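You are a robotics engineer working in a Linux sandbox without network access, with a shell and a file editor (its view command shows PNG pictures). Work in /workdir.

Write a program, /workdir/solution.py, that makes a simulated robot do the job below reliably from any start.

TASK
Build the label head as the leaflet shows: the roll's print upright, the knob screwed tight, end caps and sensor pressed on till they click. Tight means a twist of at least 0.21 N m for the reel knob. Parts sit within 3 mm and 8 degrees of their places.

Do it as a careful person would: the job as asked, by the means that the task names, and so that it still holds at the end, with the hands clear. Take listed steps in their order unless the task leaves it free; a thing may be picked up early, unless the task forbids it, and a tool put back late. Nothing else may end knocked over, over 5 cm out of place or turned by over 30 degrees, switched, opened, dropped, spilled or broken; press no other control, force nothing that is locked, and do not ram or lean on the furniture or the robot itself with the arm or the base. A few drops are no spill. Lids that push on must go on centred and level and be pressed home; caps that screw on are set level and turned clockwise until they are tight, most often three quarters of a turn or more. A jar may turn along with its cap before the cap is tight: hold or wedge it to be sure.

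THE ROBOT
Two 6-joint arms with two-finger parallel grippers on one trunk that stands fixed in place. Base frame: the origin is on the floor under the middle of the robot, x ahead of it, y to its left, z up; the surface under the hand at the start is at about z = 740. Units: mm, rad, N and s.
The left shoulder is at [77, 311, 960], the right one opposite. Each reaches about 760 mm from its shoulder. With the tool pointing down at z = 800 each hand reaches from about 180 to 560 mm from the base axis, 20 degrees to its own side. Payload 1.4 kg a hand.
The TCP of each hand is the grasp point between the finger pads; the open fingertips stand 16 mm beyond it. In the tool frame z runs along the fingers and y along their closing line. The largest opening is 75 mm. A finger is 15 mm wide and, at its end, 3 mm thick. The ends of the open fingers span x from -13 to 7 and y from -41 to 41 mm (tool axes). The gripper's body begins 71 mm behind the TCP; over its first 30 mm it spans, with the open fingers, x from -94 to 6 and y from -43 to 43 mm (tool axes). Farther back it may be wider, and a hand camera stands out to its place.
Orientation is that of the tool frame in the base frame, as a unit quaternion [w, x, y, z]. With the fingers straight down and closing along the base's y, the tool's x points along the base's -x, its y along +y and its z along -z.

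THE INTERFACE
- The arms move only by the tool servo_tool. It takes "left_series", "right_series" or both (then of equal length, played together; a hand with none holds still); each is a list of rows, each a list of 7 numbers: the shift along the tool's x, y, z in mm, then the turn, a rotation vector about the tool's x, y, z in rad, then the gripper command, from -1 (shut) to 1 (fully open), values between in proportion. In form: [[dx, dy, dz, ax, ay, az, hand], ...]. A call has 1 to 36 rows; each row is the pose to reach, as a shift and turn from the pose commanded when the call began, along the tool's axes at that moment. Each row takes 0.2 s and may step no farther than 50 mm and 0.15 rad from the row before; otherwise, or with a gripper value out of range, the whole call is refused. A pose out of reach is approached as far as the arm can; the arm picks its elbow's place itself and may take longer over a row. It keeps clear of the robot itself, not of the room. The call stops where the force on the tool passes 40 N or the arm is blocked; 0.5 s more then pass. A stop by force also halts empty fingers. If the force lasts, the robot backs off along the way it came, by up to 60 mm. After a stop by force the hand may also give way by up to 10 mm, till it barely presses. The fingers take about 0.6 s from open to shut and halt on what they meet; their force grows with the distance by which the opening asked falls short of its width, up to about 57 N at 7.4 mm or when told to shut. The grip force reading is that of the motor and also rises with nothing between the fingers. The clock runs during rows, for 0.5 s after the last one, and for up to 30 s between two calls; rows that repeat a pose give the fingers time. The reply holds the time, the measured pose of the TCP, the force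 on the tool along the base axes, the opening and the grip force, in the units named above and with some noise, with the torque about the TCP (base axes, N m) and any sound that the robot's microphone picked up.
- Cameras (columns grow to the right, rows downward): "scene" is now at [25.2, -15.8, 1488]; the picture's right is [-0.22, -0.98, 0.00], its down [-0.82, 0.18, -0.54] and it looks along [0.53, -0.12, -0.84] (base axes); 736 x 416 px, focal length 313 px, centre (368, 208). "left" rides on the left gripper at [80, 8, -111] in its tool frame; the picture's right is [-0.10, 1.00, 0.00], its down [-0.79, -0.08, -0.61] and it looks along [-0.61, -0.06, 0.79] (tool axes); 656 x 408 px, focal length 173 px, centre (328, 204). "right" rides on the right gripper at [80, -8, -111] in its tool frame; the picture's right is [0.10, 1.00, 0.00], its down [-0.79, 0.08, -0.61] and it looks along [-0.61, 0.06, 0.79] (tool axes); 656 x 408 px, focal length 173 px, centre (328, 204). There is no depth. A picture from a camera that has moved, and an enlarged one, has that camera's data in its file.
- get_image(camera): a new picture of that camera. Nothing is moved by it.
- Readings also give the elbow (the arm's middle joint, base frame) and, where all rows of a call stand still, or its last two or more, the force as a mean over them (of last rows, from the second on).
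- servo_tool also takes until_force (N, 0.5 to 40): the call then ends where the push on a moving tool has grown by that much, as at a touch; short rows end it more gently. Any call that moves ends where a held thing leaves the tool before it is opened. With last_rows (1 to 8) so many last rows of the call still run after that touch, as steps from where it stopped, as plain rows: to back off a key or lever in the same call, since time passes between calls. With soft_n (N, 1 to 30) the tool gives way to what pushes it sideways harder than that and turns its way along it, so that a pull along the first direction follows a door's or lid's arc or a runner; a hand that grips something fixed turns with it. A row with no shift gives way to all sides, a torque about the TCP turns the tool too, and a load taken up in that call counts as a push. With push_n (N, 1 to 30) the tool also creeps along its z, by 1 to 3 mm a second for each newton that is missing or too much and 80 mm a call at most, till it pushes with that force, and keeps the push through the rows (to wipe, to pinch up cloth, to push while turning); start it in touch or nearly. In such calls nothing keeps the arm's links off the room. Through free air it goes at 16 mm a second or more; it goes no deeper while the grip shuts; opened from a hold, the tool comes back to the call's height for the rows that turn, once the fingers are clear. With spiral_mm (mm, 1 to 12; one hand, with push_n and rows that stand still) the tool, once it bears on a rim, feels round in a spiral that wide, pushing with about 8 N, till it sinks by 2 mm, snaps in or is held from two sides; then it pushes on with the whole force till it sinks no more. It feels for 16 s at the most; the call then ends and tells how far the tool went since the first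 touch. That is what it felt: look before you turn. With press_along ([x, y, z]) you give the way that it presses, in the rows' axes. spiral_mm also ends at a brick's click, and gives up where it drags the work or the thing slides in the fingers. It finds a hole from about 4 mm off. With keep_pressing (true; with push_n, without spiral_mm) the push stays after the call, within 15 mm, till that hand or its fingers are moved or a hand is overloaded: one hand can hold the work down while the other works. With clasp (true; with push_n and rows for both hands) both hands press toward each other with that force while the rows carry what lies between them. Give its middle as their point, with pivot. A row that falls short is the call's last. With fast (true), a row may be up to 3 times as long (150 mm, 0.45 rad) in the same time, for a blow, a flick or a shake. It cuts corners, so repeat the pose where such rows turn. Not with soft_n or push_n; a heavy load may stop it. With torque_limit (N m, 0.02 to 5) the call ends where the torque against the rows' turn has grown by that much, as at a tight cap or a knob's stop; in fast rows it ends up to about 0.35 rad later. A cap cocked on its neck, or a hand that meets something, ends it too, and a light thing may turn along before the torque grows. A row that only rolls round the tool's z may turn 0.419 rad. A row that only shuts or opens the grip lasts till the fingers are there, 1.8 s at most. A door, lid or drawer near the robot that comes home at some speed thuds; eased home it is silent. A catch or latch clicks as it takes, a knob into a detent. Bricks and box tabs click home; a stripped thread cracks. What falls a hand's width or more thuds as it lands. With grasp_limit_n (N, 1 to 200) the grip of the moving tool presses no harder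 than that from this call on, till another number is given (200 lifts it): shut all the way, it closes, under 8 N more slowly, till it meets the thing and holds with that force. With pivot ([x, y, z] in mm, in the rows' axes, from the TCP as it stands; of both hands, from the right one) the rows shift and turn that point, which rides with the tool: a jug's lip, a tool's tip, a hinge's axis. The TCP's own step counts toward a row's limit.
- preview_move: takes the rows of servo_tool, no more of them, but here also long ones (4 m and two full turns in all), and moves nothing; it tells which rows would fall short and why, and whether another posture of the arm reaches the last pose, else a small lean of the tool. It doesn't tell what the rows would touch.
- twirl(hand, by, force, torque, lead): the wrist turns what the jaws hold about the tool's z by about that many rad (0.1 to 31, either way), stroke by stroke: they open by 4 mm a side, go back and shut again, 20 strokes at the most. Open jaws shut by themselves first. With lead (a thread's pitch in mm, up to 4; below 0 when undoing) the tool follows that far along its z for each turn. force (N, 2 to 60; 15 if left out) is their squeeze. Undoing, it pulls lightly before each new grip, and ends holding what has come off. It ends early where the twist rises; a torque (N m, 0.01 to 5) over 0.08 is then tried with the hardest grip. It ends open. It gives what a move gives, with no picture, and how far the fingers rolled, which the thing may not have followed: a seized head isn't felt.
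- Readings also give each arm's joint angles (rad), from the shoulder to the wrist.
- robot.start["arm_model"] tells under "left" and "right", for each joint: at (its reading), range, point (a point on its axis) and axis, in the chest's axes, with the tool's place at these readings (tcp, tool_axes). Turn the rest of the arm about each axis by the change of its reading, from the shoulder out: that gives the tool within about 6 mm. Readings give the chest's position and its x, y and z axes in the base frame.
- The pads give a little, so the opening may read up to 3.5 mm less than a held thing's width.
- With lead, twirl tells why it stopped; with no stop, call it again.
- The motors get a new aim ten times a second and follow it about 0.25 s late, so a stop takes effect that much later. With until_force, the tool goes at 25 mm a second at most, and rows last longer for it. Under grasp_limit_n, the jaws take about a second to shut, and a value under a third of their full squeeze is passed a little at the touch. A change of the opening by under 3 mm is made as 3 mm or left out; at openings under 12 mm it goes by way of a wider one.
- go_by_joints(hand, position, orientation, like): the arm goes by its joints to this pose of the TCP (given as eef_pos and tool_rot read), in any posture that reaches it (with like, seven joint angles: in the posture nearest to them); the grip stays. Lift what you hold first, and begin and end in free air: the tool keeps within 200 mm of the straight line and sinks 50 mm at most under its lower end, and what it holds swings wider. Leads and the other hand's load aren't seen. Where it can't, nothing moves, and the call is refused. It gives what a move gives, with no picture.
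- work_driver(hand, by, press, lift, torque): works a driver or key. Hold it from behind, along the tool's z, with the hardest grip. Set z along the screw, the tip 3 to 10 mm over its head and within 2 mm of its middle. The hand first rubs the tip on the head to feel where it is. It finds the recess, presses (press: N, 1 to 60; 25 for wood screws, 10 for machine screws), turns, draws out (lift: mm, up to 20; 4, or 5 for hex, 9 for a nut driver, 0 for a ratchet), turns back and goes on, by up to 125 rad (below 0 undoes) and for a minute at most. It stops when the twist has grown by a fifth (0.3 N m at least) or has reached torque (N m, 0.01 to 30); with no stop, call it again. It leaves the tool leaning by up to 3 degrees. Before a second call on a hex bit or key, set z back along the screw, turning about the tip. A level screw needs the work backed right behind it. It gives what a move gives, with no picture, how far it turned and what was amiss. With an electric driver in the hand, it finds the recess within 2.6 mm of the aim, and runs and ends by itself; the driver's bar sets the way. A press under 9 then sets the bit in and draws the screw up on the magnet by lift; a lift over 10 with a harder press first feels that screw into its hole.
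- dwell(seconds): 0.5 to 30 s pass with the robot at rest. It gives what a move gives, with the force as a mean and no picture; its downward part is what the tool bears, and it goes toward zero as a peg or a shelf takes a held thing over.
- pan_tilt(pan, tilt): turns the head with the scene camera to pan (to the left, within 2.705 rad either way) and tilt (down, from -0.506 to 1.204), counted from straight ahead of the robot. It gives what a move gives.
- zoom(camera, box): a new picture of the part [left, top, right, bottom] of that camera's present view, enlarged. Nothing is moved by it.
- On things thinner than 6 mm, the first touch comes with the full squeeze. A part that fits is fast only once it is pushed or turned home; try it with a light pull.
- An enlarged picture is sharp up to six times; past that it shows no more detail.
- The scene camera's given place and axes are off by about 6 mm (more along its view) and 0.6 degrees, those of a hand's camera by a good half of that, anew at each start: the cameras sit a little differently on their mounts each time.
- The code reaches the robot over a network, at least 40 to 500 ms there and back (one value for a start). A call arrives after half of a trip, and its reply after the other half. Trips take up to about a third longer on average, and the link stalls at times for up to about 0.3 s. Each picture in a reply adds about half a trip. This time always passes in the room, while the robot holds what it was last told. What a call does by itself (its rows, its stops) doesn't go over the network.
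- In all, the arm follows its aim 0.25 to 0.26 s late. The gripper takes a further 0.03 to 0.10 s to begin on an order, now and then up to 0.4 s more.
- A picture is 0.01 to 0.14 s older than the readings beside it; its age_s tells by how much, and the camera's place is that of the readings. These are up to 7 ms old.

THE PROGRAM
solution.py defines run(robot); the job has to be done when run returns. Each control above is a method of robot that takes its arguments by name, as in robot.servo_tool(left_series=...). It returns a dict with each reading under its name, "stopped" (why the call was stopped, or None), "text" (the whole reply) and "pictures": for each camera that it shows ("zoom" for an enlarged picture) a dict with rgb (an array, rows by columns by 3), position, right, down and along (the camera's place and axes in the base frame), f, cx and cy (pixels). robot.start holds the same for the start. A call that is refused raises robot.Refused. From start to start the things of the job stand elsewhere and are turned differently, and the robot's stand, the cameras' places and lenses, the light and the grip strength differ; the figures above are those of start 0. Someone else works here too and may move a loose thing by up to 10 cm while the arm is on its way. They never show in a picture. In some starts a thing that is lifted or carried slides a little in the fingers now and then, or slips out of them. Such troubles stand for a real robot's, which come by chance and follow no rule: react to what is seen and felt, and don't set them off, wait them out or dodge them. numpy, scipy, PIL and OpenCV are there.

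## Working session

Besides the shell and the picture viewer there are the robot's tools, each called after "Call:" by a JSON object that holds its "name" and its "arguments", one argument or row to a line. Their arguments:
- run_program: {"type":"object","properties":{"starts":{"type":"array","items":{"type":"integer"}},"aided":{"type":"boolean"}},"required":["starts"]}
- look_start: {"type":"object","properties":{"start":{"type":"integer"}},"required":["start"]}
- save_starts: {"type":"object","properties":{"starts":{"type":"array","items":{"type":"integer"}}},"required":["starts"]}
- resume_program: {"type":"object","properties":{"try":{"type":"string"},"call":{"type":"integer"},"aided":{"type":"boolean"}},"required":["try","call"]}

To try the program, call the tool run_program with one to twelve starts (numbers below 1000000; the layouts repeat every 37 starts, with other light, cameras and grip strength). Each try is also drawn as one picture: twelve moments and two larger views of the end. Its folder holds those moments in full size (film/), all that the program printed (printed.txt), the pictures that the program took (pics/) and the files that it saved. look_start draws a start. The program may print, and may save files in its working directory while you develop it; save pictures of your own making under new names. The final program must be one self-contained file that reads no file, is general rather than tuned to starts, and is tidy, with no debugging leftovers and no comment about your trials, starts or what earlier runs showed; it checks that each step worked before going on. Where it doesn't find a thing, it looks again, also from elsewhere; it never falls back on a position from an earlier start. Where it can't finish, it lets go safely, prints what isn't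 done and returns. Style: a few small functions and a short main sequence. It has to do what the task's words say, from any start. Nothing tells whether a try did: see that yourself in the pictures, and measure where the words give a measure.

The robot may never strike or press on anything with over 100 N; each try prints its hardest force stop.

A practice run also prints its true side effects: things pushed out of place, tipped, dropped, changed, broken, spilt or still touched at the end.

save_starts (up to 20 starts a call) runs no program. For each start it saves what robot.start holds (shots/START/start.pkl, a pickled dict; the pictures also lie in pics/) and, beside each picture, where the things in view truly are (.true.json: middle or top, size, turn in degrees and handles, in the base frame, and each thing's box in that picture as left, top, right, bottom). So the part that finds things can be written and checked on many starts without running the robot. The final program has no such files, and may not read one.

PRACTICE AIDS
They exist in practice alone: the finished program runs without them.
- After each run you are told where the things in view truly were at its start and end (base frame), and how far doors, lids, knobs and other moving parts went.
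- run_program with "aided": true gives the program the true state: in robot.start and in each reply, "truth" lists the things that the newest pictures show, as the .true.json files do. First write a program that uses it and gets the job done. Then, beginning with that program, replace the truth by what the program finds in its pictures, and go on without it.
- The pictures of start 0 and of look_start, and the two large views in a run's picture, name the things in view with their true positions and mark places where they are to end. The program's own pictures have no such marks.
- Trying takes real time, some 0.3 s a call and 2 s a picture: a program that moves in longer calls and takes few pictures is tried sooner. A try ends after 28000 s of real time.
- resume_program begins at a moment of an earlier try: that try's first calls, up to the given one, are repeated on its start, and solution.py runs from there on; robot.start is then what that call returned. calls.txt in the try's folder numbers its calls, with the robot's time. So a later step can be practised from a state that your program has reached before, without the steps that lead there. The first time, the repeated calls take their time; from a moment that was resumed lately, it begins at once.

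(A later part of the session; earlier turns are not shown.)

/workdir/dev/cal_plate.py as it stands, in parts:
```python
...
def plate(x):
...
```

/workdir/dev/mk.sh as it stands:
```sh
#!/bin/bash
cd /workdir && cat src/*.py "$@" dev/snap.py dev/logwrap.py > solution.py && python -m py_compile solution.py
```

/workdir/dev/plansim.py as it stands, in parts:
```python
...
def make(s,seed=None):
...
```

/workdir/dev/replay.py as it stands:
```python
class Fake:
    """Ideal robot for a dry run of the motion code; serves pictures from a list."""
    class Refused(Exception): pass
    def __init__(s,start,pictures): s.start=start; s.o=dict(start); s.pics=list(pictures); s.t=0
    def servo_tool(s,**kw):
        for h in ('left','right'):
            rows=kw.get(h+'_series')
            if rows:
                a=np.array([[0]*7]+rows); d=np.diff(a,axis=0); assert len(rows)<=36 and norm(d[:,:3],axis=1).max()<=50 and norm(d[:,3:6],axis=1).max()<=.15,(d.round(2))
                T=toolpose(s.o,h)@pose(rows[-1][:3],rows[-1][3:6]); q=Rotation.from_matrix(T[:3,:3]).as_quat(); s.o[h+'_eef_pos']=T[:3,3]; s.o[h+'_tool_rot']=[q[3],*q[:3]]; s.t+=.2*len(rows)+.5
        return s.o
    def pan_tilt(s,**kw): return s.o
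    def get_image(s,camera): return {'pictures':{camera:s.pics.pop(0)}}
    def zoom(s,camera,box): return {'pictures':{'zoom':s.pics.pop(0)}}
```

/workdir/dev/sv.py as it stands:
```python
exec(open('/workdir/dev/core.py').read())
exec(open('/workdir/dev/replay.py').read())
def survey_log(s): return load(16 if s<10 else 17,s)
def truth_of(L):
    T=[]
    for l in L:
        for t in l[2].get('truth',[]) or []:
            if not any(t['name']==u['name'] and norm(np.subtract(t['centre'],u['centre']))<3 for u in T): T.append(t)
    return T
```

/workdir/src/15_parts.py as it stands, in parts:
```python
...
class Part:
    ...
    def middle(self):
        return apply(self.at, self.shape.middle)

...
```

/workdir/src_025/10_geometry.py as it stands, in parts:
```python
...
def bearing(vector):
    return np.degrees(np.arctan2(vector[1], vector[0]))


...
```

```bash
cd /workdir && cat src/50_planning.py src/55_calibration.py
```

```text
# ---------------------------------------------------------------- choosing grips and paths

TILTS = np.r_[-180:48:6, 48:66:3, 66:180:6]
PAD = np.array([1.0, 0.0, 11.0])  # the point between the pads that is set on a part's axis
# Each joint's slack: what it must have, what is ample, and how much less costs one. A stretched arm moves by jerks.
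LEAST_SLACK = np.array([0.1, 0.1, 0.42, 0.04, 0.1, 0.08])
AMPLE_SLACK, SLACK_STEP = (0.3, 0.3, 0.7, 0.2, 0.4, 0.6), (0.25, 0.25, 0.065, 0.25, 0.25, 0.25)
RISE = 50.0
REGRIP = 14.0  # what one more carry costs, on the scale of a grip's awkwardness


def tilted(degrees):
    return pose(turn=(0, -np.radians(degrees), 0)) @ DOWN @ pose(-PAD)


def over_table(tools, gap=30):
    """Whether the hand stays over the table; all but its blades keep some distance."""
    return np.all([(tools[..., 2, :3] @ piece.T).min(axis=-1) + tools[..., 2, 3] > TABLE + (-1 if k < 2 else 2.5)
                   for k, piece in enumerate(hand_pieces(gap))], axis=0)


def clearance(tool, gap, cloud, load=()):
    local = apply(inv(tool), cloud[norm(cloud - apply(tool, (0, 0, -90)), axis=1) < 190])
    return min(-depth_in(planes, local).max() for planes in [*hand_solids(gap), *load]) if len(local) else 100.0


@lru_cache(None)
def grips(part):
    """The tool's poses in the part's frame; those of one column are alike by the part's symmetry."""
    top, period, columns = part.shape.height, part.period or 5, []
    for tilt in TILTS:
        lowest = max(part.hold, part.floor + 1.4 - apply(tilted(tilt), hand_pieces(0)[0])[:, 2].min())
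        for height in np.arange(lowest, top - 2, 7) if abs(tilt) <= 66 else [top / 2]:
            columns += [spin(turn, UP * height) @ tilted(tilt) for turn in range(0, period, 90 if period == 180 else 5)]
        if part.floor == 0 and (part.period or tilt == 0):  # by its ends
            columns += [pose(part.shape.middle, (side * np.pi / 2, 0, 0)) @ tilted(tilt) for side in (1, -1)]
    return np.array([spin(turn) @ np.array(columns) for turn in range(0, 360, period)])


def opening_for(part, grip):
    return round(min(OPEN, part.width(grip) + 16))


def awkwardness(arm, tools, rise):
    """How awkward each pose is for the arm, which also rises from it; infinite if impossible."""
    slack = np.minimum(arm.slack(tools), arm.slack(shifted(tools, UP * rise)))
    costs = (np.arccos(np.clip(-tools[:, 2, 2], -1, 1)) / 0.28) ** 2
    costs += ((np.maximum(0, AMPLE_SLACK - slack) / SLACK_STEP) ** 2).sum(axis=1)
    for failure in arm.failures:
        costs += 12 * (norm((tools - failure)[:, :2, 3], axis=1) < 40) * ((tools * failure)[:, :3, :3].sum(axis=(1, 2)) > 2.94)
    return np.where((slack > LEAST_SLACK).all(axis=1), costs, np.inf)


def shade(part, eyes, solids):
    """The share of the part that the solids hide from each of the eyes."""
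    return np.mean([hidden(eyes, point, solids) for point in [*part.corners[::5], part.middle]], axis=0)


def posture_costs(arm, part, at, rise, floor=0):
    """How awkward each grip is, with the part at a pose from which it is lifted, on a floor so high over the table."""
    tools, costs = at @ grips(part), np.full(grips(part).shape[:2], np.inf)
    level = (abs(tools[..., 2, 1]) < 0.3) & (tools[..., 2, 2] < -0.4) & over_table(shifted(tools, -UP * floor))
    tools, heights = tools[level], grips(part)[level][:, 2] @ np.r_[PAD, 1]
    costs[level] = awkwardness(arm, tools, rise) + ((heights - part.hold) / 8) ** 2 + (tools[:, 2, 1] / 0.06) ** 2
    return costs


def best_grips(part, at, costs, cloud, rise):
    """For each column of grips the least cost, with that for tight quarters added, and the row that has it."""
    best, rows = np.full(costs.shape[1], np.inf), np.zeros(costs.shape[1], int)
    cloud = cloud[norm(cloud[:, :2] - at[:2, 3], axis=1) < 240]
    for cost, row, column in sorted(zip(costs[costs < np.inf], *np.nonzero(costs < np.inf))):
        if cost < best[column] - 0.5:
            tool, gap = at @ grips(part)[row, column], opening_for(part, grips(part)[row, column])
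            room = min(clearance(shifted(tool, UP * lift), gap, cloud) for lift in (0, rise / 2, rise))
            cost += (max(0, 18 - room) / 5) ** 2
            if room > 3 and cost < best[column]:
                best[column], rows[column] = cost, row
    return best, rows


def table_grips(arm, part, at, cloud):
    return best_grips(part, at, posture_costs(arm, part, at, RISE), cloud, RISE)


def taking_grips(bench, arm, part, cloud):
    """The best grips of a part where it lies; the hand's camera should see it past the other things."""
    costs, blinds = posture_costs(arm, part, part.at, RISE, DECK * part.on_deck), bench.solids_near(part)
    eyes = (part.at @ grips(part)[costs < np.inf] @ arm.mount)[:, :3, 3]
    costs[costs < np.inf] += 60 * shade(part, eyes + UP * RISE, blinds) ** 2 + 10 * shade(part, eyes, blinds) ** 2
    return best_grips(part, part.at, costs, cloud[cloud[:, 2] > TABLE + (DECK + 1) * part.on_deck], RISE)


def approach_height(part):
    """How far over its seat a part has to be to pass over its pin."""
    return (93 if part.seat[:2] == SPINDLE else part.entry) - part.seat[2] + 8


def seat_grips(arm, part, seat, cloud):
    costs = posture_costs(arm, part, seat, approach_height(part))
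    costs[grips(part)[..., 2, 0] > 0.6] = np.inf
    costs += 20 * (abs(grips(part)[..., 2, 0] + 0.23) > 0.45)  # from above or edge-on, the camera judges poorly
    if part.pitch:
        costs += 180 / np.maximum(np.isfinite(costs).sum(axis=0) - 6, 1e-3)  # it needs room to swing
    best, rows = best_grips(part, seat, costs, cloud[norm(cloud[:, :2] - seat[:2, 3], axis=1) > 40], approach_height(part))
    return 2 * best, rows


def free_places(bench, part):
    """Bare places on the table near the middle and near where each arm works best."""
    room = bench.free.ravel()
    cloud = bench.obstacles(part)[::5]
    places = []
    for best in ((300, 0), (400, 0), (430, 230), (430, -230), (400, 400), (400, -400)):
        score = norm(MAP[:, :2] - best, axis=1) - 3 * np.minimum(room, 90)
        for cell in np.argsort(np.where(room > part.shape.radius + 25, score, np.inf))[:4000:20]:
            if room[cell] > part.shape.radius + 25 and norm(cloud - MAP[cell], axis=1).min() > part.shape.radius + 35:
                places.append(MAP[cell])
                break
    return places


def plan(bench, part):
    """The next carry toward the part's seat, if there is a way: the arm, the grip, the goal, and whether that is the seat."""
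    cloud, places = bench.obstacles(part), [part.at, bench.plate @ pose(part.seat)]
    if part.started:
        places[1][:3, :3] = part.at[:3, :3]
        options = [[seat_grips(arm, part, part.at, cloud) for arm in bench.arms]] * 2
    else:
        options = [[taking_grips(bench, arm, part, cloud) for arm in bench.arms],
                   [seat_grips(arm, part, places[1], cloud) for arm in bench.arms]]
    if np.array(options)[:, :, 0].sum(axis=0).min() > REGRIP and not part.started:
        rests = upright(part, 30) + ([] if stands(part.at) else lying(part, 30))
        places += [shifted(rest, place) for place in free_places(bench, part) for rest in rests]
        options += [[table_grips(arm, part, at, cloud) for arm in bench.arms] for at in places[2:]]
    costs, rows = np.moveaxis(np.array(options), 2, 0)
    carry = np.array([(costs + start).min(axis=(1, 2)) for start in costs]) + REGRIP
    to_seat = np.where(np.arange(len(places)) == 1, 0, np.inf)
    for _ in range(4):
        to_seat = np.minimum(to_seat, (carry + to_seat).min(axis=1))
    then = 1 + np.argmin((carry[0] + to_seat)[1:])
    if carry[0, then] + to_seat[then] == np.inf:
        return None
    side, column = np.unravel_index(np.argmin(costs[0] + costs[then]), costs[0].shape)
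    take, put = grips(part)[rows[[0, then], side, column].astype(int), column]
    print("  plan", part.name, bench.arms[side].name, "tilt", round(np.degrees(np.arcsin(-(part.at @ take)[2, 0]))), round(np.degrees(np.arcsin(-(places[then] @ put)[2, 0]))), "h", round(apply(take, PAD)[2]), "cost", round(carry[0, then] - REGRIP, 1), round(to_seat[then], 1), "from", part.at[:3, 3].round(), "to", places[then][:3, 3].round())  #DBG
    return bench.arms[side], take, places[then] @ put @ inv(take), then == 1


def fingertips_on(arm, part, pull, cloud):
    """The least awkward pose in which the shut fingertips can draw the part along, if there is any."""
    blades, top, tools = np.concatenate(hand_pieces(0)[:2]), part.corners[:, 2].max(), []
    rim = part.corners[part.corners[:, 2] > top - 1] - part.middle
    for aside, tilt, roll in grid(range(-30, 31, 10), range(0, 65, 4), (-90, 0, 90)):
        heading = spin(bearing(part.middle - arm.base) + aside)
        tool, ahead = heading @ tilted(tilt) @ spin(roll), heading[:3, 0]
        corners = apply(tool, blades)
        tool = shifted(tool, np.r_[part.middle[:2], top] - corners[corners[:, 2] < corners[:, 2].min() + 1].mean(axis=0))
        if roll == 0 and tilt <= 40:  # the pads stand on the middle of its top
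            tools.append(tool)
        elif tilt > 40 and angle_between(ahead, -pull) < 25:  # the tips hook over its far edge
            tools.append(shifted(tool, ahead * ((rim @ ahead).max() + 3.5)))
    costs = awkwardness(arm, np.array(tools), RISE) + awkwardness(arm, shifted(np.array(tools), pull), 0)
    for k in np.argsort(costs)[:np.isfinite(costs).sum()]:
        stops = np.array([shifted(tools[k], by) for by in (0 * UP, RISE * UP, pull / 2, pull)])
        if over_table(stops, 0).all() and all(clearance(T, 0, cloud) > 7 for T in stops):
            return tools[k]


def plan_drag(bench, part):
    """How to draw a part that no grip reaches to a better place: the arm, the tool's pose, and the pull."""
    cloud = bench.obstacles(part)

    def remoteness(pull):
        at = shifted(part.at, pull)
        return min(min(table_grips(arm, part, at, cloud)[0].min(), norm(at[:3, 3] - arm.base)) for arm in bench.arms)

    pulls = [apply(spin(way), (50, 0, 0)) for way in range(0, 360, 20)]
    pulls = [p for p in pulls if min(norm(cloud - part.middle - p / k, axis=1).min() for k in (1, 2)) > part.shape.radius + 8]
    for pull in sorted(pulls, key=remoteness):
        for arm in sorted(bench.arms, key=lambda arm: norm(arm.base - part.middle)):
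            tool = fingertips_on(arm, part, pull, cloud)
            if tool is not None:
                print("  plan drag", part.name, arm.name, pull.round(), tool[:3, :3].round(2).tolist(), round(remoteness(pull)))  #DBG
                return arm, tool, pull
    part.lose()
    raise Trouble("it is out of reach")


def refuge(bench, arm):
    """A pose on the table in which the arm can set down what it holds."""
    part, cloud, options = arm.load, bench.obstacles(), [(0.0, arm.source)]
    rests = [spin(yaw) for yaw in range(0, 360, 15)] + [rest @ spin(half) for rest in lying(part) for half in (0, 180)]
    for at in [shifted(rest, place) for place in free_places(bench, part) for rest in rests]:
        tool, gap = at @ arm.grip, round(arm.span + 14)
        slack = (arm.slack(np.array([tool, shifted(tool, UP * RISE)])) - LEAST_SLACK).min()
        if slack > 0 and over_table(shifted(tool, UP * 3), gap) and clearance(tool, gap, cloud) > 8:
            options.append((min(slack, 0.4) - tool[2, 2] + stands(at), at))
    return max(options, key=lambda option: option[0])[1]


def lowest_point(arm, tool):
    points = np.concatenate(hand_pieces(round(arm.gap)))
    if arm.load:
        points = np.r_[points, apply(inv(arm.grip), arm.load.shape.vertices)]
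    return apply(tool, points)[:, 2].min()


def raised(arm, tool, level):
    """Poses like the tool's with all of the hand over a level; where need be leaning out or nearer the shoulder."""
    out = (tool[:3, 3] - arm.base) * (1, 1, 0)
    out /= norm(out)
    for shift, lean in sorted(grid((0, -25, -50, -90, 30, 70), (0, 6, 12, 20, 30)), key=lambda a: abs(a[0]) + 2.5 * a[1]):
        T = change_pose(np.r_[np.cross(out, UP) * np.radians(lean), out * shift], tool[:3, 3]) @ tool
        T = shifted(T, UP * max(level - lowest_point(arm, T), 0))
        if (arm.slack(T) > (0, 0, 0.38, 0.02, 0, 0)).all():
            yield T


def sweep(arm, stops):
    """Tool poses, a row apart, that pass the stops by way of the joints and start and end gently."""
    joints = arm.joints(np.array(stops))
    dense = np.concatenate([np.linspace(a, b, 24, endpoint=False) for a, b in zip(joints, joints[1:])] + [joints[-1:]])
    tools = [forward(arm.base + arm.errors[6:9], q) for q in dense]
    time = np.cumsum([0] + [max(norm(b[:3, 3] - a[:3, 3]) / 36, norm(rotvec(inv(a) @ b)) / 0.11, abs(turns).max() / 0.18, 1e-6)
                            for a, b, turns in zip(tools, tools[1:], np.diff(dense, axis=0))])
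    pace = np.minimum(1, 0.4 * np.minimum(*[np.arange(1, int(time[-1]) + 4)[::way] for way in (1, -1)]))
    moments = np.cumsum(pace) / pace.sum() * time[-1]
    rows = np.array([np.interp(moments, time, column) for column in dense.T]).T
    return [forward(arm.base + arm.errors[6:9], q) for q in rows]


def travel(bench, arm, goal, rest=0):
    """Brings the hand to a pose by the lowest path that clears all that is known."""
    cloud, gap = bench.obstacles(arm.load), round(arm.gap if arm.load else max(arm.gap, arm.opening))
    load = placed(arm.load.shape.solids, inv(arm.grip)) if arm.load else ()
    ends = [arm.tool, goal]
    room = [min(20, clearance(T, gap, cloud, load)) - 2 for T in ends]

    def tightness(T):
        need = min(18, *[r + 0.25 * norm(T[:3, 3] - end[:3, 3]) for r, end in zip(room, ends)])
        return need - clearance(T, gap, cloud, load)

    options = []
    for level in (800, 825, 855, 885, 930):
        vias = [next((T for T in raised(arm, end, level) if tightness(T) < 0), end) for end in ends]
        path = sweep(arm, [ends[0], *vias, goal])
        options.append((max(tightness(T) for T in path), level, path))
        if options[-1][0] < 0:
            break
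    worst, level, path = min(options, key=lambda option: option[:2])
    if worst > 10:
        raise Trouble("no clear path")
    arm.aim = arm.command
    reply = arm.follow(path, rest)
    print("    travel", (arm.tool - goal)[:3, 3].round(1), round(norm((goal[:3, 3] - arm.base)[:2])), round(norm((ends[0][:3, 3] - arm.base)[:2])), level, round(worst, 1))  #DBG
    if reply["stopped"] or norm(arm.tool[:3, 3] - goal[:3, 3]) > 40:
        print(reply["stopped"], reply["text"][-400:])  #DBG
        raise Trouble(f"the {arm.name} hand did not get there")


def park(bench, arm):
    goal = spin(75 * arm.side, (120, 520 * arm.side, 950)) @ DOWN
    if norm(arm.tool[:3, 3] - goal[:3, 3]) > 40:
        travel(bench, arm, goal)


# ---------------------------------------------------------------- calibrating an arm against the plate

ERROR_SPREAD = np.r_[np.radians([1.2, 1.2, 1.5, 3, 3, 3.5]), 8, 8, 2, np.radians([0.4] * 3), [3.5] * 3]
# heading from the line between shoulder and plate, lean, and how far short of the plate and to its left the hand stays
CALIBRATION_POSES = [(0, 12, 120, 0), (-65, 0, 60, -30), (-50, 35, 130, 0), (0, 35, 90, 0), (0, 0, 20, 0),
                     (50, 35, 130, 0), (75, 0, 60, 30)]


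def calibrate(bench, arm):
    """Looks at the plate from several sides and fits the errors of the arm's readings to what the camera shows."""
    plate, sightings = bench.plate, []

    def misfit(scaled):
        errors = scaled * ERROR_SPREAD
        offsets = [camera @ inv(arm.true_camera(reading, errors)) @ plate for reading, camera in sightings]
        return np.concatenate([scaled] + [np.r_[rotvec(T) / 0.003, T[:3, 3] / 0.8] for T in offsets])

    line_up = bearing(plate[:3, 3] - arm.base)
    for turn, lean, short, left in CALIBRATION_POSES:
        tool = spin(line_up + turn, plate[:3, 3]) @ pose((-short, left, 0)) @ tilted(lean)
        level = 860 if sightings else 890
        options = (T for pull in range(0, 300, 30) for T in raised(arm, shifted(tool, apply(spin(line_up), (-pull, 0, 0))), level))
        goal = next((T for T in options if clearance(T, round(OPEN), bench.obstacles()) > 25), None)
        if goal is None:
            continue
        with suppress(Trouble):  # the view from short of the goal does as well
            travel(bench, arm, goal, rest=1)
        view = arm.look()
        spread = doubt(3.0, 6) if not sightings else doubt(2.0, 5)
        seen, borne = fit([view], PLATE, plate, spread, view.camera[:3, 3])
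        seen, borne = fit([view], PLATE, seen, spread, view.camera[:3, 3], rough=False)
        print("  cal", arm.name, goal[:3, 3].round(), round(borne, 2), (seen[:3, 3] - bench.plate[:3, 3]).round(1))  #DBG
        if borne > 0.65:
            sightings.append((arm.reading, inv(seen) @ view.camera))
            arm.errors = least_squares(misfit, arm.errors / ERROR_SPREAD, loss="soft_l1", f_scale=2).x * ERROR_SPREAD
    print("  errors", np.degrees(arm.errors[:6]).round(1), arm.errors[6:9].round(1), np.degrees(arm.errors[9:12]).round(1), arm.errors[12:].round(1), misfit(arm.errors / ERROR_SPREAD)[15:].std().round(2))  #DBG
    look_over(bench)
    if len(sightings) < 3 or norm(apply(bench.plate - plate, PLATE_FACE), axis=1).max() > 4:
        arm.errors = 0 * ERROR_SPREAD
        raise Trouble("the plate was not seen in one place throughout")
    return True
```

```bash
cd /workdir && cat src/60_handling.py src/65_screwing.py src/70_main.py
```

```text
# ---------------------------------------------------------------- taking and setting down

def settle(arm, goal, within, step=10.0):
    """Goes to a pose, and makes up for what the soft joints fall short."""
    for _ in range(3):
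        arm.move(goal, step, rest=1)
        print("    settle", (arm.tool - goal)[:3, 3].round(2), np.degrees(rotvec(inv(goal) @ arm.tool)).round(2), arm.force)  #DBG
        miss = norm((arm.tool - goal)[:3, 3] * (1, 1, 0.6))
        if miss < within:
            break
    if miss > 8:
        raise Trouble(f"something is in the way of the {arm.name} hand")


def sight_loose(bench, arm, part):
    """Fits the pose of a part that is not held to the hand's picture of it, unless others hide it."""
    view, blinds = arm.look(part.middle, part.shape.radius + 30), bench.solids_near(part)
    if shade(part, view.camera[None, :3, 3], blinds)[0] > 0.55:
        print("  loose", part.name, "hidden")  #DBG
        return
    view.blinds += blinds
    at, borne = fit([view], part.shape, part.at, doubt(5, 7) if part.astray else doubt((0.3, 0.3, 5), (5, 5, 1.5)))
    at, borne = fit([view], part.shape, at, doubt(2, 2) if part.astray else doubt((0.3, 0.3, 3), (2, 2, 1.5)), rough=False)
    print("  loose", part.name, apply(at - part.at, part.shape.middle).round(1), round(angle_between(at[:3, 2], part.at[:3, 2]), 1), round(borne, 2))  #DBG
    snap("loose", view, [(part.shape, at)])  #DBG
    if borne < 0.55:
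        part.lose()
        raise Trouble("it is no longer where it was")
    expected, part.at = part.at, at
    if part.astray and norm(apply(at - expected, part.shape.vertices), axis=1).max() > 10:
        raise Trouble("it lies otherwise than it seemed")


def check_reach(arm, tool):
    if arm.slack(np.array([tool, shifted(tool, UP * RISE)]))[:, ELBOW].min() < 0.33:
        raise Trouble("it lies farther off than it seemed")


def close_up(arm):
    shape = arm.load.shape
    return arm.look(apply(arm.held, shape.middle - 5 * UP), max(shape.radius, shape.height / 2) + 16)


def sight_held(arm, view, carried=True):
    """Fits the pose of the held part in the hand to a picture, and gives whether that bears it out."""
    shape, pads = arm.load.shape, apply(arm.tool, PAD)
    steady, slid = doubt((0.5, 1.5, 0.5), (2, 1.5, 2), arm.tool), doubt((0.5, 8, 0.5), (4, 1, 5), arm.tool)
    at, borne = fit([view], shape, arm.held, steady, pads, rough=False)
    other, better = fit([view], shape, fit([view], shape, arm.held, slid, pads)[0], steady, pads, rough=False)
    if better > borne + 0.08:
        at, borne = other, better
    ray, shift = apply(at, shape.middle) - view.camera[:3, 3], apply(at - arm.held, shape.middle)
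    farther = ray * (shift @ ray) / (ray @ ray)
    change = inv(arm.tool) @ at @ arm.grip  #DBG
    print("  held", arm.load.name, apply(change, PAD).round(2) - PAD, np.degrees(rotvec(change)).round(2), round(norm(shift - farther), 1), round(borne, 2), round(better, 2))  #DBG
    snap("held", view, [(shape, at)])  #DBG
    if not carried or norm(shift - farther) < 1:  # it has not slid, and one picture tells its distance poorly
        at = shifted(at, -0.8 * farther)
    if borne > 0.4:
        arm.grip = inv(at) @ arm.tool
    return borne > 0.4


def pick(bench, arm, part, grip):
    width, arm.opening = part.width(grip), opening_for(part, grip)
    travel(bench, arm, shifted(part.at @ grip, UP * RISE), rest=1)
    sight_loose(bench, arm, part)
    if not part.started:
        check_reach(arm, part.at @ grip)
    arm.move(shifted(part.at @ grip, UP * 20), 15)
    settle(arm, part.at @ grip, 1.5, 8)
    sight_loose(bench, arm, part)
    arm.set_opening(0, grasp_limit_n=part.squeeze)
    print("  grip", round(width, 1), arm.gap)  #DBG
    grip, arm.source = inv(part.at) @ arm.tool, part.at
    if abs(arm.gap - width + 1) > 3.5:
        part.lose()
        raise Trouble("the fingers missed it")
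    if not part.started:
        part.at = None
    arm.load, arm.span = part, arm.gap
    arm.grip = grip @ pose((0, apply(inv(grip), part.shape.middle)[1], 0))
    sight_held(arm, close_up(arm), carried=False)
    if not part.started:
        arm.move(shifted(arm.tool, UP * RISE), 15)


def let_go(arm, rise):
    """Eases off, opens the fingers and lifts the hand."""
    arm.move(arm.tool, touching=True)
    arm.set_opening(arm.span + 14)
    arm.load.at, arm.load = arm.held, None
    arm.move(shifted(arm.tool, UP * rise), 12)


def put_down(bench, arm, target):
    travel(bench, arm, shifted(target @ arm.grip, UP * RISE), rest=1)
    sight_held(arm, close_up(arm))
    settle(arm, shifted(target @ arm.grip, UP * 8), 2, 12)
    arm.move(shifted(target @ arm.grip, -UP * 5), 3, touching=True)
    print("  down", arm.tool[:3, 3] - (target @ arm.grip)[:3, 3], arm.force)  #DBG
    part = arm.load
    let_go(arm, RISE)
    part.at, part.astray = shifted(target, (part.at - target)[:3, 3] * (1, 1, 0)), False


def drag(bench, arm, part, tool, pull):
    """Draws a part over the table with the fingertips."""
    planned, arm.opening = part.middle, 0
    travel(bench, arm, shifted(tool, UP * RISE), rest=1)
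    for height in (25, 6):
        settle(arm, shifted(tool, UP * height), 1.5)
        sight_loose(bench, arm, part)
        tool, planned = shifted(tool, (part.middle - planned) * (1, 1, 0)), part.middle
        check_reach(arm, tool)
    path = [shifted(tool, UP * height) for height in (4, 2, 0, -1, -2)] + [shifted(tool, pull * k / 16 - 2 * UP) for k in range(17)]
    arm.follow([arm.pressing(T, min(k / 2, 2.5), T[:3, 3]) for k, T in enumerate(path)], touching=True)
    print("  dragged", (arm.tool - path[-1])[:3, 3], arm.force)  #DBG
    part.at = None
    arm.move(shifted(path[-1], UP * RISE), 12)


# ---------------------------------------------------------------- putting parts on the plate

# Where a part is tried in turn: ahead, along which the hand's camera judges worst, and to the left.
TRIALS = [(0, 0), (0, 0), (1.5, 0), (-1.5, 0), (0, 1.2), (0, -1.2), (3, 0), (-3, 0), (4.5, 0), (-4.5, 0)]


def sight_plate(bench, arm, views, part, at):
    """The plate's pose as this hand sees it, past a part at a pose."""
    views = [copy(view) for view in views]
    for view in views:
        view.blinds = view.blinds + placed(part.shape.solids, at) + bench.mounted_solids(bench.plate)
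    seen, borne = fit(views[:1], PLATE, bench.plate, doubt(0.5, 2.5), arm.tool[:3, 3])
    seen, borne = fit(views, PLATE, seen, doubt(0.5, 2.5), arm.tool[:3, 3], rough=False)
    print("  plate", (seen[:3, 3] - bench.plate[:3, 3]).round(2), np.degrees(rotvec(seen @ inv(bench.plate))).round(2), round(borne, 2))  #DBG
    snap("wide", views[0], [(PLATE, seen)])  #DBG
    if borne < 0.6:
        raise Trouble("the plate is no longer where it was")
    bench.move_plate(seen)
    return seen


def sight_both(bench, arm):
    views = [arm.look(), close_up(arm)]
    if not sight_held(arm, views[1]):
        raise Trouble("it does not sit in the fingers as it should")
    return sight_plate(bench, arm, views, arm.load, arm.held)


def guide(arm, seat, feet, forces):
    """Aims the held part at poses in its seat's frame, pressing down; gives where its foot came to."""
    arm.follow([arm.pressing(seat @ foot @ arm.grip, force, (seat @ foot)[:3, 3]) for foot, force in zip(feet, forces)],
               touching=True)
    off = inv(seat) @ arm.held  #DBG
    print("  bear", round(feet[-1][2, 3], 1), round(forces[-1], 1), off[:3, 3].round(2), np.degrees(rotvec(off)).round(2), arm.force, arm.load.clicked)  #DBG
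    return (inv(seat) @ arm.held)[:3, 3]


def bear_down(arm, seat, heights, forces, radii=0.0):
    """Aims the held part at heights over its seat, pressing and circling; gives where its foot came to."""
    heights, forces, radii = np.broadcast_arrays(heights, forces, radii)
    feet = [spin(0.6 * radius * np.sin(0.6 * k), (radius * np.cos(0.9 * k), radius * np.sin(0.9 * k), height))
            for k, (height, radius) in enumerate(zip(heights, radii))]
    return guide(arm, seat, feet, forces)


def onto_pin(arm, seat):
    """Lets the held part down on the end of its pin, circling a little."""
    over, rows = arm.load.over, np.arange(22)
    settle(arm, seat @ pose(UP * (over + 4)) @ arm.grip, 1.0)
    return bear_down(arm, seat, over + np.maximum(3 - rows, -3), np.interp(rows, (6, 21), (0, 3)),
                     np.interp(rows, (3, 16, 21), (0, 2, 0)))


def into_socket(arm, seat):
    """Dips a corner of the held part into its socket, slides it to the socket's corner and rights it there."""
    def foot(side, row):
        lean = np.radians((-9 * side[1], 4.5 * side[0], 0)) * np.interp(row, (19, 26), (1, 0))
        slide, height = np.interp(row, (9, 17, 24, 29), (-3.5, 5, 5, 0)), np.interp(row, (0, 8), (3, -4))
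        return change_pose(np.r_[lean, side * slide + UP * (arm.load.over + height)], side * (*arm.load.shape.prisms[0].size, 0))

    sides, rows = grid((-1, 1), (-1, 1), [0]), np.arange(30)
    side = sides[np.argmin(awkwardness(arm, seat @ np.array([foot(side, 0) for side in sides]) @ arm.grip, 0))]
    settle(arm, seat @ foot(side, 0) @ arm.grip, 1.5, 8)
    return guide(arm, seat, [foot(side, row) for row in rows], np.interp(rows, (14, 26), (0, 3)))


def engage(bench, arm, on_plate):
    """Starts the held part on what takes it; gives its seat as this hand sees it."""
    part = arm.load
    hover, heading = pose(UP * (part.over + 4)), spin(bearing(arm.tool[:3, 1]) - 90)
    seat = sight_both(bench, arm) @ on_plate
    for trial in TRIALS:
        offset = apply(heading, (*trial, 0))
        settle(arm, shifted(seat, offset) @ hover @ arm.grip, 1.5, 8)
        seat = shifted(sight_both(bench, arm) @ on_plate, offset)
        print("  off", trial, (inv(seat @ hover) @ arm.held)[:3, 3], np.degrees(rotvec(inv(seat) @ arm.held)), arm.slack(arm.tool)[2].round(2))  #DBG
        foot = (into_socket if part.seat[:2] == SOCKET else onto_pin)(arm, seat)
        if foot[2] < part.over - 2.7 and norm(foot[:2]) < 4:
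            return seat
        arm.move(seat @ hover @ arm.grip, 5)
        seat = shifted(seat, -offset)
    raise Trouble("it does not go on")


def slide_home(arm, seat):
    """Slides the held part down its pin, as far as a light push takes it."""
    foot = (inv(seat) @ arm.held)[:3, 3]
    for force in (3, 5, 8):
        if foot[2] > 3:
            foot = bear_down(arm, seat, np.linspace(foot[2], -1, int(foot[2] / 4) + 3), 0)
        foot = bear_down(arm, seat, max(foot[2] - 3, -1), np.linspace(1, force, 7), 1)
        if foot[2] < 4:
            break


def click_home(arm, seat):
    """Presses harder and harder till the part is heard to snap in."""
    foot = (inv(seat) @ arm.held)[:3, 3]
    for force in range(6, 36, 3):
        foot = bear_down(arm, seat, foot[2], [force - 2, force - 1, force])
        if arm.load.clicked:
            break
        if norm(foot[:2]) > 6 and not arm.load.started:
            raise Trouble("it slid off")
    bear_down(arm, seat, foot[2], np.r_[force + 2, force + 2, np.linspace(force, 0, 7)])


def check_seated(bench, arm, part, on_plate):
    """Looks whether the part that was let go sits at its place."""
    views = [arm.look(), arm.look(part.middle, part.shape.radius + 30)]
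    seat = sight_plate(bench, arm, views, part, bench.plate @ on_plate) @ on_plate
    views[1].blinds += [s for p in bench.parts if p.done and p.seat[:2] != part.seat[:2] for s in placed(p.shape.solids, p.at)]
    guesses = [shifted(seat, UP * height) for height in np.arange(0, max((part.at - seat)[2, 3], 1), 5)]
    at, borne = max((fit(views[1:], part.shape, guess, doubt((0.5, 0.5, 2), (0.7, 0.7, 2))) for guess in guesses),
                    key=lambda result: result[1])
    print("  seated", part.name, (inv(seat) @ at)[:3, 3], np.degrees(rotvec(inv(seat) @ at)), round(borne, 2))  #DBG
    snap("seated", views[1], [(part.shape, at)])  #DBG
    part.done = part.clicked if part.clicks else borne > 0.4 and norm((at - seat)[:3, 3]) < 4.5
    if not part.done:
        part.at = at
        if borne < 0.4:
            part.lose()
        raise Trouble("it did not click" if part.clicks else "it does not sit at its place")
    part.at = bench.plate @ on_plate


def insert(bench, arm, target):
    part, on_plate = arm.load, inv(bench.plate) @ target
    if part.started:
        seat = sight_both(bench, arm) @ on_plate
    else:
        travel(bench, arm, shifted(target @ arm.grip, UP * approach_height(part)), rest=1)
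        seat = engage(bench, arm, on_plate)
    if part.pitch:
        screw(bench, arm, seat)
    else:
        slide_home(arm, seat)
    if part.clicks:
        click_home(arm, seat)
    part.started = True
    let_go(arm, min(approach_height(part) + 10, RISE))
    check_seated(bench, arm, part, on_plate)


# ---------------------------------------------------------------- screwing the knob on

TIGHT = 0.34  # N m; well over the 0.21 asked for, as the twist is felt only roughly


class Wrench:
    """A hand that swings about the knob's axis. Turns count anticlockwise from where it first held the knob."""

    def __init__(self, bench, arm, seat):
        held = inv(seat) @ arm.held
        self.arm, self.seat, self.height, self.turn = arm, seat, held[2, 3], 0.0
        self.grip = spin(bearing(held[:, 0])) @ arm.grip
        cloud = bench.obstacles(arm.load)
        self.cloud = cloud[norm(cloud[:, :2] - seat[:2, 3], axis=1) > 40]
        self.first, self.last = (self.farthest(way) for way in (5, -5))

    def knob(self, turn):
        return self.seat @ spin(turn, UP * self.height)

    def farthest(self, step):
        for turn in range(step, 48 * step, step):
            tool = self.knob(turn) @ self.grip
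            if (self.arm.slack(tool) < (0.1, 0.1, 0.45, 0.05, 0.1, 0.2)).any() or clearance(tool, 45, self.cloud) < 8:
                break
        return turn - step

    def swing(self, to, **options):
        """Swings to a turn, following the thread if the fingers are shut; gives whether it was stopped."""
        shut = self.arm.opening == 0
        knobs = [self.knob(turn) for turn in np.linspace(self.turn, to, int(abs(to - self.turn) / (7 if shut else 8)) + 2)]
        path = [self.arm.pressing(T @ self.grip, 1.0 * shut, T[:3, 3]) for T in knobs[1:]]
        stopped = self.arm.follow(path, touching=shut, **options)["stopped"]
        if stopped:
            middle = (self.turn + to) / 2
            to = middle + bearing((inv(self.knob(middle)) @ self.arm.tool @ inv(self.grip))[:, 0])
        self.height = max(0.0, self.height + shut * self.arm.load.pitch * (to - self.turn) / 360)
        self.turn = to
        return stopped

    def twist(self):
        arm = self.arm
        return (arm.torque + np.cross(arm.tool[:3, 3] - self.seat[:3, 3], arm.force) / 1000)[2]

    def tighten(self, idle):
        """Turns on in small steps for as long as the knob resists; gives whether it came tight."""
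        felt = []
        while self.turn > self.last - 3:
            self.swing(self.turn - 1.5)
            felt.append(self.twist() - idle)
            print("  tighten", round(self.turn, 1), round(bearing((inv(self.knob(self.turn)) @ self.arm.tool @ inv(self.grip))[:, 0]), 1), round(felt[-1], 2))  #DBG
            if len(felt) > 3 and np.mean(felt[-3:]) > TIGHT:
                return True
            if len(felt) > 6 and np.mean(felt[-4:]) < 0.05:
                break
        return False


def screw(bench, arm, seat):
    """Turns the knob down, stroke by stroke, till it is tight."""
    wrench, idle, turned = Wrench(bench, arm, seat), [0.04], 0
    print("  range", wrench.first, wrench.last)  #DBG
    while turned < 10 * 360:
        arm.load.at, arm.load.started = wrench.knob(0), True
        stopped = wrench.swing(wrench.last, torque_limit=0.15)
        print("  stroke", round(wrench.turn), round(wrench.height, 1), (inv(seat) @ arm.tool @ inv(wrench.grip))[:3, 3], round(wrench.twist(), 2), arm.force, arm.gap)  #DBG
        if not stopped:
            idle.append(wrench.twist())
        if (stopped or idle[-1] > np.median(idle) + 0.2) and wrench.tighten(np.median(idle)):
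            return
        turned += max(wrench.first - wrench.turn, 15)
        arm.move(arm.tool, touching=True)
        arm.set_opening(arm.span + 14)
        wrench.swing(wrench.first)
        settle(arm, wrench.knob(wrench.first) @ wrench.grip, 2)
        arm.set_opening(0)
    raise Trouble("it does not come tight")


# ---------------------------------------------------------------- the job

def withdraw(bench, arm):
    """Lifts the hand straight up, sets down what it still holds, and parks it."""
    if arm.opening == 0 and (arm.load is None or arm.load.started):
        arm.load = None
        arm.set_opening(arm.gap + 14)
    lifts = [shifted(arm.tool, UP * lift) for lift in np.arange(0, TABLE + 110 - lowest_point(arm, arm.tool), 10)]
    arm.follow([T for T in lifts if arm.slack(T)[ELBOW] > 0.3], rest=1)
    if arm.load:
        put_down(bench, arm, refuge(bench, arm))
    park(bench, arm)


def look_over(bench):
    """Takes the hands out of the way, and finds the plate and the loose parts with the head's camera."""
    for arm in bench.arms:
        withdraw(bench, arm)
    whole = bench.find_plate()
    bench.take_stock(whole)
    bench.seek(bench.head, whole)
    if bench.missing():
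        bench.seek(bench.head, bench.sight_leaflet())


def look_around(bench):
    """Looks with the hands' cameras for the parts that the head's does not find."""
    for arm in bench.arms:
        for turn in (-35, 15):
            if bench.missing():
                tool = spin(turn * arm.side, arm.base) @ pose((440, 0, -100)) @ tilted(12)
                travel(bench, arm, next(raised(arm, tool, TABLE + 170)), rest=1)
                bench.seek(arm, arm.look())
        park(bench, arm)


def advance(bench, part):
    """Takes the part one step further, to its seat or to a better place on the table; gives whether it is done."""
    if part.at is None:
        look_around(bench)
    if part.at is None:
        part.astray = True
        raise Trouble("it is not to be seen")
    carry = plan(bench, part)
    arm, *step = carry or plan_drag(bench, part)
    park(bench, bench.arms[arm is bench.arms[0]])
    if carry:
        grip, goal, is_seat = step
        pick(bench, arm, part, grip)
        (insert if is_seat else put_down)(bench, arm, goal)
    else:
        drag(bench, arm, part, *step)
    return part.done


def persist(bench, step, thing):
    """Repeats a step for an arm or a part till it is done, with a fresh look between the tries."""
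    for arm in bench.arms:
        arm.failures = []
    for attempt in range(14):
        try:
            if attempt or bench.plate is None:
                look_over(bench)
            if step(bench, thing):
                return
        except (Trouble, bench.robot.Refused) as trouble:
            print(f"Another try ({thing.name}): {trouble}.")
            for arm in bench.arms:
                arm.failures.append(arm.tool)
    raise Trouble(f"too many tries ({thing.name})")


def run(robot):
    bench = Bench(robot)
    try:
        for arm in bench.arms:
            persist(bench, calibrate, arm)
        with suppress(Trouble):
            look_around(bench)
        for part in bench.parts:
            persist(bench, advance, part)
    except Trouble as trouble:
        print(f"Stopped: {trouble}. Not fitted: {', '.join(p.name for p in bench.parts if not p.done)}.")
    for arm in bench.arms:
        with suppress(Trouble, robot.Refused):
            withdraw(bench, arm)
```

```bash
cd /workdir && cat dev/x_drop.py dev/plansim.py dev/ed.py dev/res.py dev/snap.py dev/logwrap.py dev/pr.sh dev/tries.sh; ls runs | tail -20; df -h /workdir | tail -1
```

```text
_insert = insert
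_rng = [None]
DROP = set()
def insert(bench, arm, target):
    part = arm.load
    if part.name not in DROP:
        return _insert(bench, arm, target)
    DROP.discard(part.name)
    rng = _rng[0]
    for k in range(100):
        spot = apply(bench.plate, (rng.uniform(-125, 125), rng.uniform(-60, 60), 0))
        if any(norm(spot - s) < 85 for s in _spots) and k < 80: continue
        goal = shifted(target, np.r_[spot[:2] - target[:2, 3], 0]) @ arm.grip
        goal = shifted(goal, UP * (TABLE + 105 - lowest_point(arm, goal)))
        if (arm.slack(goal) > LEAST_SLACK).all(): break
    _spots.append(spot)
    travel(bench, arm, goal)
    arm.load = None
    arm.opening = min(OPEN, arm.span + 14)
    arm.move(shifted(goal, np.r_[rng.uniform(-30, 30, 2), 0]), 12, rest=4)
    print("DROPPED", part.name, spot, "call", _calls[0])
    raise Trouble("dropped for practice")
_spots = []
def run(robot):
    import pickle
    bench = Bench(robot)
    for arm in bench.arms:
        persist(bench, calibrate, arm)
    key = int(abs(bench.plate[1, 3]))
    _rng[0] = np.random.default_rng(key)
    P = bench.parts
    mode = MODE(bench)
    mount, drop = [P[k] for k in mode[0]], [P[k] for k in mode[1]]
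    for part in mount:
        persist(bench, advance, part)
    DROP.update(p.name for p in drop)
    for part in drop:
        for k in range(6):
            try:
                if k: look_over(bench)
                advance(bench, part)
            except Trouble as t:
                print("T", t)
                if "practice" in str(t): break
        for arm in bench.arms: withdraw(bench, arm)
        whole = bench.find_plate()
        views = [whole, bench.head.look(bench.plate[:3, 3] + 30 * UP, 150)]
        views += [bench.head.look(_spots[-1] + 30 * UP, 90)]
        arm = min(bench.arms, key=lambda arm: norm(arm.base - bench.plate[:3, 3]))
        tool = spin(bearing(bench.plate[:3, 3] - arm.base), bench.plate[:3, 3]) @ pose((-20, 0, 0)) @ tilted(0)
        try:
            travel(bench, arm, next(raised(arm, tool, 870)), rest=1)
            views.append(arm.look())
        except (Trouble, StopIteration): pass
        park(bench, arm)
        pickle.dump(dict(part=P.index(part), plate=bench.plate, leaflet=bench.leaflet, state=[(p.at, p.done) for p in P], views=[(v.rgb, v.f, v.centre, v.camera, v.blinds) for v in views]), open(f"drop_{P.index(part)}.pkl", "wb"))
def MODE(bench):
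    x, y = bench.plate[:2, 3]
    print("PLATE", x, y)
    return {0: ([], [0, 2, 4]), 1: ([0, 1, 2, 4, 8], [5, 6, 10, 3])}[int(norm(bench.plate[:2, 3] - (456, 32)) < 30)]
exec(open('/workdir/dev/sv.py').read())
import io,contextlib,time
START=pickle.load(open('/workdir/shots/0/start.pkl','rb'))
def make(s,seed=None):
    st=pickle.load(open(f'/workdir/dev/state{s}.pkl','rb')); b=Bench(Fake(START,[])); b.plate,b.leaflet=st['plate'],st['leaflet']
    for p,at in zip(b.parts,st['at']): p.at=at
    if seed is not None:
        rng=np.random.default_rng(seed)
        for p in b.parts:
            for _ in range(50):
                at=change_pose(np.r_[0,0,rng.uniform(-3.2,3.2),rng.uniform(-75,75,2),0],p.middle)@p.at; m=apply(at,p.shape.middle)
                if m[0]>220 and min(norm(m-(77,311*k,960)) for k in (1,-1))<750 and norm((b.obstacles(p)[len(SHELF):]-m)[:,:2],axis=1).min()>p.shape.radius+22 and apply(inv(b.leaflet),m)[0]<0: p.at=at; break
    return b
def refresh(b):
    bare=np.ones(len(MAP),np.uint8); bare[(MAP[:,0]<215)|(abs(MAP[:,1])>560)|(MAP[:,0]>b.leaflet[0,3]-30)]=0
    loc=apply(inv(b.plate),MAP); bare[(abs(loc[:,0])<140)&(abs(loc[:,1])<75)]=0
    for p in b.parts: bare[norm((MAP-p.middle)[:,:2],axis=1)<p.shape.radius+5]=0
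    b.free=cv2.distanceTransform(bare.reshape(MAP_SIZE),cv2.DIST_L2,3)*MAP_STEP
def simulate(b):
    out=[]
    for p in b.parts:
        o=''
        for k in range(6):
            refresh(b); buf=io.StringIO()
            with contextlib.redirect_stdout(buf): step=plan(b,p)
            if not step:
                arm=min(b.arms,key=lambda arm:norm(arm.base-p.middle)); d=norm((p.middle-arm.base)[:2])
                try:
                    with contextlib.redirect_stdout(buf): arm,tool,pull=plan_drag(b,p)
                except Trouble: o+=f'FAIL:{p.name.split()[-1]}@{d:.0f}'; break
                p.at=shifted(p.at,pull); o+=f'DRAG:{p.name.split()[-1]}@{d:.0f}{arm.name[0]}{np.degrees(np.arccos(-tool[2,2])):.0f}/{tool[2,1]:.1f}/{bearing(pull):.0f} '; continue
            arm,grip,target,is_seat=step
            w=buf.getvalue().split(); o+=f"{arm.name[0]}{w[w.index('tilt')+1]}({float(w[w.index('cost')+1]):.0f})"
            p.at=target
            if is_seat: break
        p.done=True; p.at=b.plate@pose(p.seat); out.append(o)
    return ' '.join(out)
if __name__=='__main__':
    for a in sys.argv[1:]:
        s,*seed=map(int,a.split(':')); t0=time.time(); r=simulate(make(s,*seed)); print(a,f'{time.time()-t0:.0f}s',r,flush=True)
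def sub(f,a,b,n=1):
    f='/workdir/src/'+f; s=open(f).read(); assert a in s,(f,a); open(f,'w').write(s.replace(a,b,n))
def swap(f,start,end,new):
    """Replaces from `start` up to (not including) `end`; end None = to the end of the file."""
    f='/workdir/src/'+f; s=open(f).read(); i=s.index(start); j=len(s) if end is None else s.index(end,i+1)
    open(f,'w').write(s[:i]+new+s[j:])
"""res.py RUN: how each start of a run ended, from the printed text and the logs."""
import sys,glob,re
for d in sorted(glob.glob(f'/workdir/runs/{int(sys.argv[1]):03d}_start*'),key=lambda d:int(d.split('start')[1])):
    t=open(d+'/printed.txt').read().splitlines()
    print('==',d.split('/')[-1],'seated',sum(l.startswith('  seated') for l in t),'plans',sum(l.startswith('  plan') for l in t),'tries',sum(l.startswith('  off') for l in t),
          'travel',max([max(abs(float(x)) for x in l.split('[')[1].split(']')[0].split()) for l in t if l.startswith('    travel')]+[0]),
          'worst',max([float(l.split()[-1]) for l in t if l.startswith('    travel')]+[-99]))
    for l in t:
        if re.match(r'The |Another|Stopped|Traceback|\w*Error|  dragged|    HEARD (?!snap)',l) or (l.startswith('    STOPPED') and 'torque grew' not in l): print('   ',l[:150])
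        if l.startswith('  held'):
            v=[[float(x) for x in p.split(']')[0].split()] for p in l.split('[')[1:]]
            if max(map(abs,v[0]))>2.2 or max(map(abs,v[1]))>3.5: print('   ',l[:150])

# ---- development pictures ----
np.set_printoptions(precision=2, suppress=True, linewidth=200)
_snaps = [0]
def snap(name, view, items, free=()):
    import copy
    im = view.rgb.copy()
    bare = copy.copy(view); bare.blinds = view.blinds[:6]
    for v, its, col in ((view, items, (255, 0, 255)), (bare, free, (255, 255, 0))):
        for shape, T in its:
            pts, _ = v.visible_edges(shape, T, 400)
            for p in v.project(apply(T, pts)):
                cv2.circle(im, tuple(np.round(p * 8).astype(int)), 4, col, -1, cv2.LINE_AA, 3)
    _snaps[0] += 1
    cv2.putText(im, f"{_snaps[0]} {name}", (4, 16), 0, 0.6, (255, 255, 255), 2)
    cv2.imwrite(f"snap_{_snaps[0]:03d}_{name}.jpg", im[..., ::-1])
    print("    snap", _snaps[0], name, "call", _calls[0])

# ---- development logging ----
import pickle as _pickle, time as _time, os as _os
class _Log:
    def __init__(s, robot):
        s.r = robot; s.start = robot.start; s.Refused = robot.Refused; s.n = 0; s.old = []
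        if "left" not in robot.start.get("pictures", {}):
            name, upto = open("/workdir/dev/resume.txt").read().split()
            f = open(f"/workdir/runs/{name}/log.pkl", "rb")
            s.old = [_pickle.load(f) for _ in range(int(upto) + 1)]
            s.start = s.old[0][2]
        s.f = open("log.pkl", "wb"); _pickle.dump(("start", {}, s.start, 0), s.f)
    def __getattr__(s, name):
        def call(**kw):
            t0 = _time.time()
            s.n += 1
            if s.n < len(s.old):
                assert s.old[s.n][0] == name, (s.n, name, s.old[s.n][0])
                out = s.old[s.n][2]
                if s.n == len(s.old) - 1: print("=== LIVE FROM HERE")
            else:
                out = getattr(s.r, name)(**kw)
            _calls[0] = s.n
            _pickle.dump((name, kw, out, _time.time() - t0), s.f); s.f.flush()
            return out
        return call
_calls = [0]
_run = run
def run(robot):
    try:
        _run(_Log(robot))
    finally:
        print("cpu", _time.process_time()); print("." * 2600)
#!/bin/bash
# pr.sh RUN START PATTERN
grep -E "$3" /workdir/runs/$(printf %03d $1)_start$2/printed.txt | cut -c1-${4:-150}
#!/bin/bash
for d in /workdir/runs/$(printf %03d $1)_start*; do echo -n "${d##*start}: "; awk '/^  plan/{if(n)printf "%s(%s):%d ",p,t,n; n=0; for(i=1;i<NF;i++) if($i=="tilt"){p=$(i-2); t=$(i+2)}} /^  off/{n++} END{printf "%s(%s):%d\n",p,t,n}' $d/printed.txt; done
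022_start15
022_start16
022_start17
022_start6
023_start10
025_start16
026_start1
026_start10
026_start14
026_start15
026_start3
026_start4
026_start6
026_start8
027_start10
028_start10
029_start1
029_start4
030_start14
030_start41
/dev/vda        252G  9.0G   73G  11% /
```

```bash
cd /workdir && dev/mk.sh && (timeout 400 python dev/plansim.py 0 1 2 4 5 > /tmp/p1.txt 2>&1 & timeout 400 python dev/plansim.py 6 7 10 13 15 > /tmp/p2.txt 2>&1; wait); cat /tmp/p1.txt /tmp/p2.txt
```

```text
0 27s l30(10) l30(11) l30(11) l36(39) l18(2)r18(7) l48(19)r0(0) l42(21) r30(10) r36(16) r12(2) r0(0) r-39(19)r12(2)
1 28s l36(15) l24(7) l24(7) l24(27) l57(67)l36(19) l-12(4) r24(55)l36(15) r36(15) r42(21) r42(22) r24(9) r-36(17)l30(10)
2 25s l0(0)r0(0) r24(8) r0(0) r24(16) l0(0)r0(2) l30(11) r-6(3) r-12(3) r0(0) r0(1) r-6(0) r48(16)r12(2)
4 61s l0(0) l-6(2) l0(0) l0(9) r24(7) l-6(1) r18(5) r-6(0) l36(15) r0(0)l12(2) l42(24) r12(1)r48(16)r18(4)
5 25s l0(0) l0(0) l0(0) l0(9) l18(4) l-6(0) r0(2) r0(0) r0(0) r6(1) l30(13) r-39(16)l6(1)
6 37s l-6(2) l-6(2) l-6(1) l18(14) l24(7) l0(0) r42(21) r30(10) r30(10) r30(15) r12(2) r54(25)r48(16)l6(1)
7 19s l-12(3) l0(0) l0(0) l0(9) l30(14) r24(7) r0(0) r30(10) r24(7) r12(2) r12(2) r48(16)r6(1)
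10 38s l-6(1)r0(0) l6(0)r0(0) r0(0) l30(7)r6(9) l0(0)r24(7) l48(18)r-12(3) r24(7) DRAG:cap@736r64/-0.9/180 r54(24)r-6(3) r57(84) r42(29) r42(43) r48(16)r30(10)
13 33s l30(10) l36(17) r18(4) l30(33) r18(5) l24(7) FAIL:cap@668 r0(0) r0(0) r6(1) r42(41) r0(0)r48(16)r12(2)
15 27s r24(7) l30(10) l30(11) r42(36) l42(14)r12(4) r36(16) r30(11) r30(11) r0(0) r0(1) r0(0) r30(7)l-39(16)r12(3)
```

```bash
cd /workdir && cat dev/sv.py dev/core.py | head -60; ls runs | grep start13; cat > dev/t17.py <<'E'
exec(open('/workdir/dev/plansim.py').read().split("if __name__")[0])
b=make(13)
print(b.plate[:3,3], bearing(b.plate[:,0]), b.leaflet[:3,3], bearing(b.leaflet[:,0]))
for p in b.parts: print(p.name, p.middle.round(), round(p.at[2,2],1), [round(norm((p.middle-a.base)[:2])) for a in b.arms])
E
python dev/t17.py
```

```text
exec(open('/workdir/dev/core.py').read())
exec(open('/workdir/dev/replay.py').read())
def survey_log(s): return load(16 if s<10 else 17,s)
def truth_of(L):
    T=[]
    for l in L:
        for t in l[2].get('truth',[]) or []:
            if not any(t['name']==u['name'] and norm(np.subtract(t['centre'],u['centre']))<3 for u in T): T.append(t)
    return T
import glob,sys
sys.path.insert(0,'/workdir/dev')
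from lg import *
for _f in sorted(glob.glob('/workdir/src/*.py')): exec(compile(open(_f).read(),_f,'exec'))
def overlay(view,items,scale=1):
    im=cv2.resize(view.rgb,None,fx=scale,fy=scale,interpolation=cv2.INTER_CUBIC)
    for it in items:
        shape,T=it[:2]; col=it[2] if len(it)>2 else (255,0,255)
        pts,_=view.visible_edges(shape,T,500)
        for p in view.project(apply(T,pts)): cv2.circle(im,tuple(np.round(((p+.5)*scale-.5)*8).astype(int)),5,col,-1,cv2.LINE_AA,3)
    return im
def toolpose(o,h):
    q=o[h+'_tool_rot']; return pose(o[h+'_eef_pos'],Rotation.from_quat([*q[1:],q[0]]).as_rotvec())
def truepose(t): return spin(t['yaw'],[t['centre'][0],t['centre'][1],740])
017_start13
020_start13
[ 484. -117.  740.] -90.0 [ 749.27 -116.97  740.25] -2.1176607027691303
reel hub [447. 146. 762.] 1.0 [417, 590]
label roll [638.  84. 760.] 1.0 [617, 694]
reel disc [336. -31. 747.] 1.0 [431, 385]
reel knob [639. 178. 748.] 1.0 [592, 751]
back guide roller [434.  49. 761.] 1.0 [450, 512]
front guide roller [560.  85. 761.] 1.0 [544, 631]
back end cap [683. -60. 747.] 1.0 [720, 668]
front end cap [ 540. -293.  747.] 1.0 [763, 480]
card core [ 466. -384.  761.] 1.0 [795, 415]
drive roller [ 333. -134.  760.] 1.0 [513, 320]
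peel block [ 678. -131.  761.] 1.0 [753, 641]
gap sensor [ 479. -453.  749.] 0.0 [862, 446]
```

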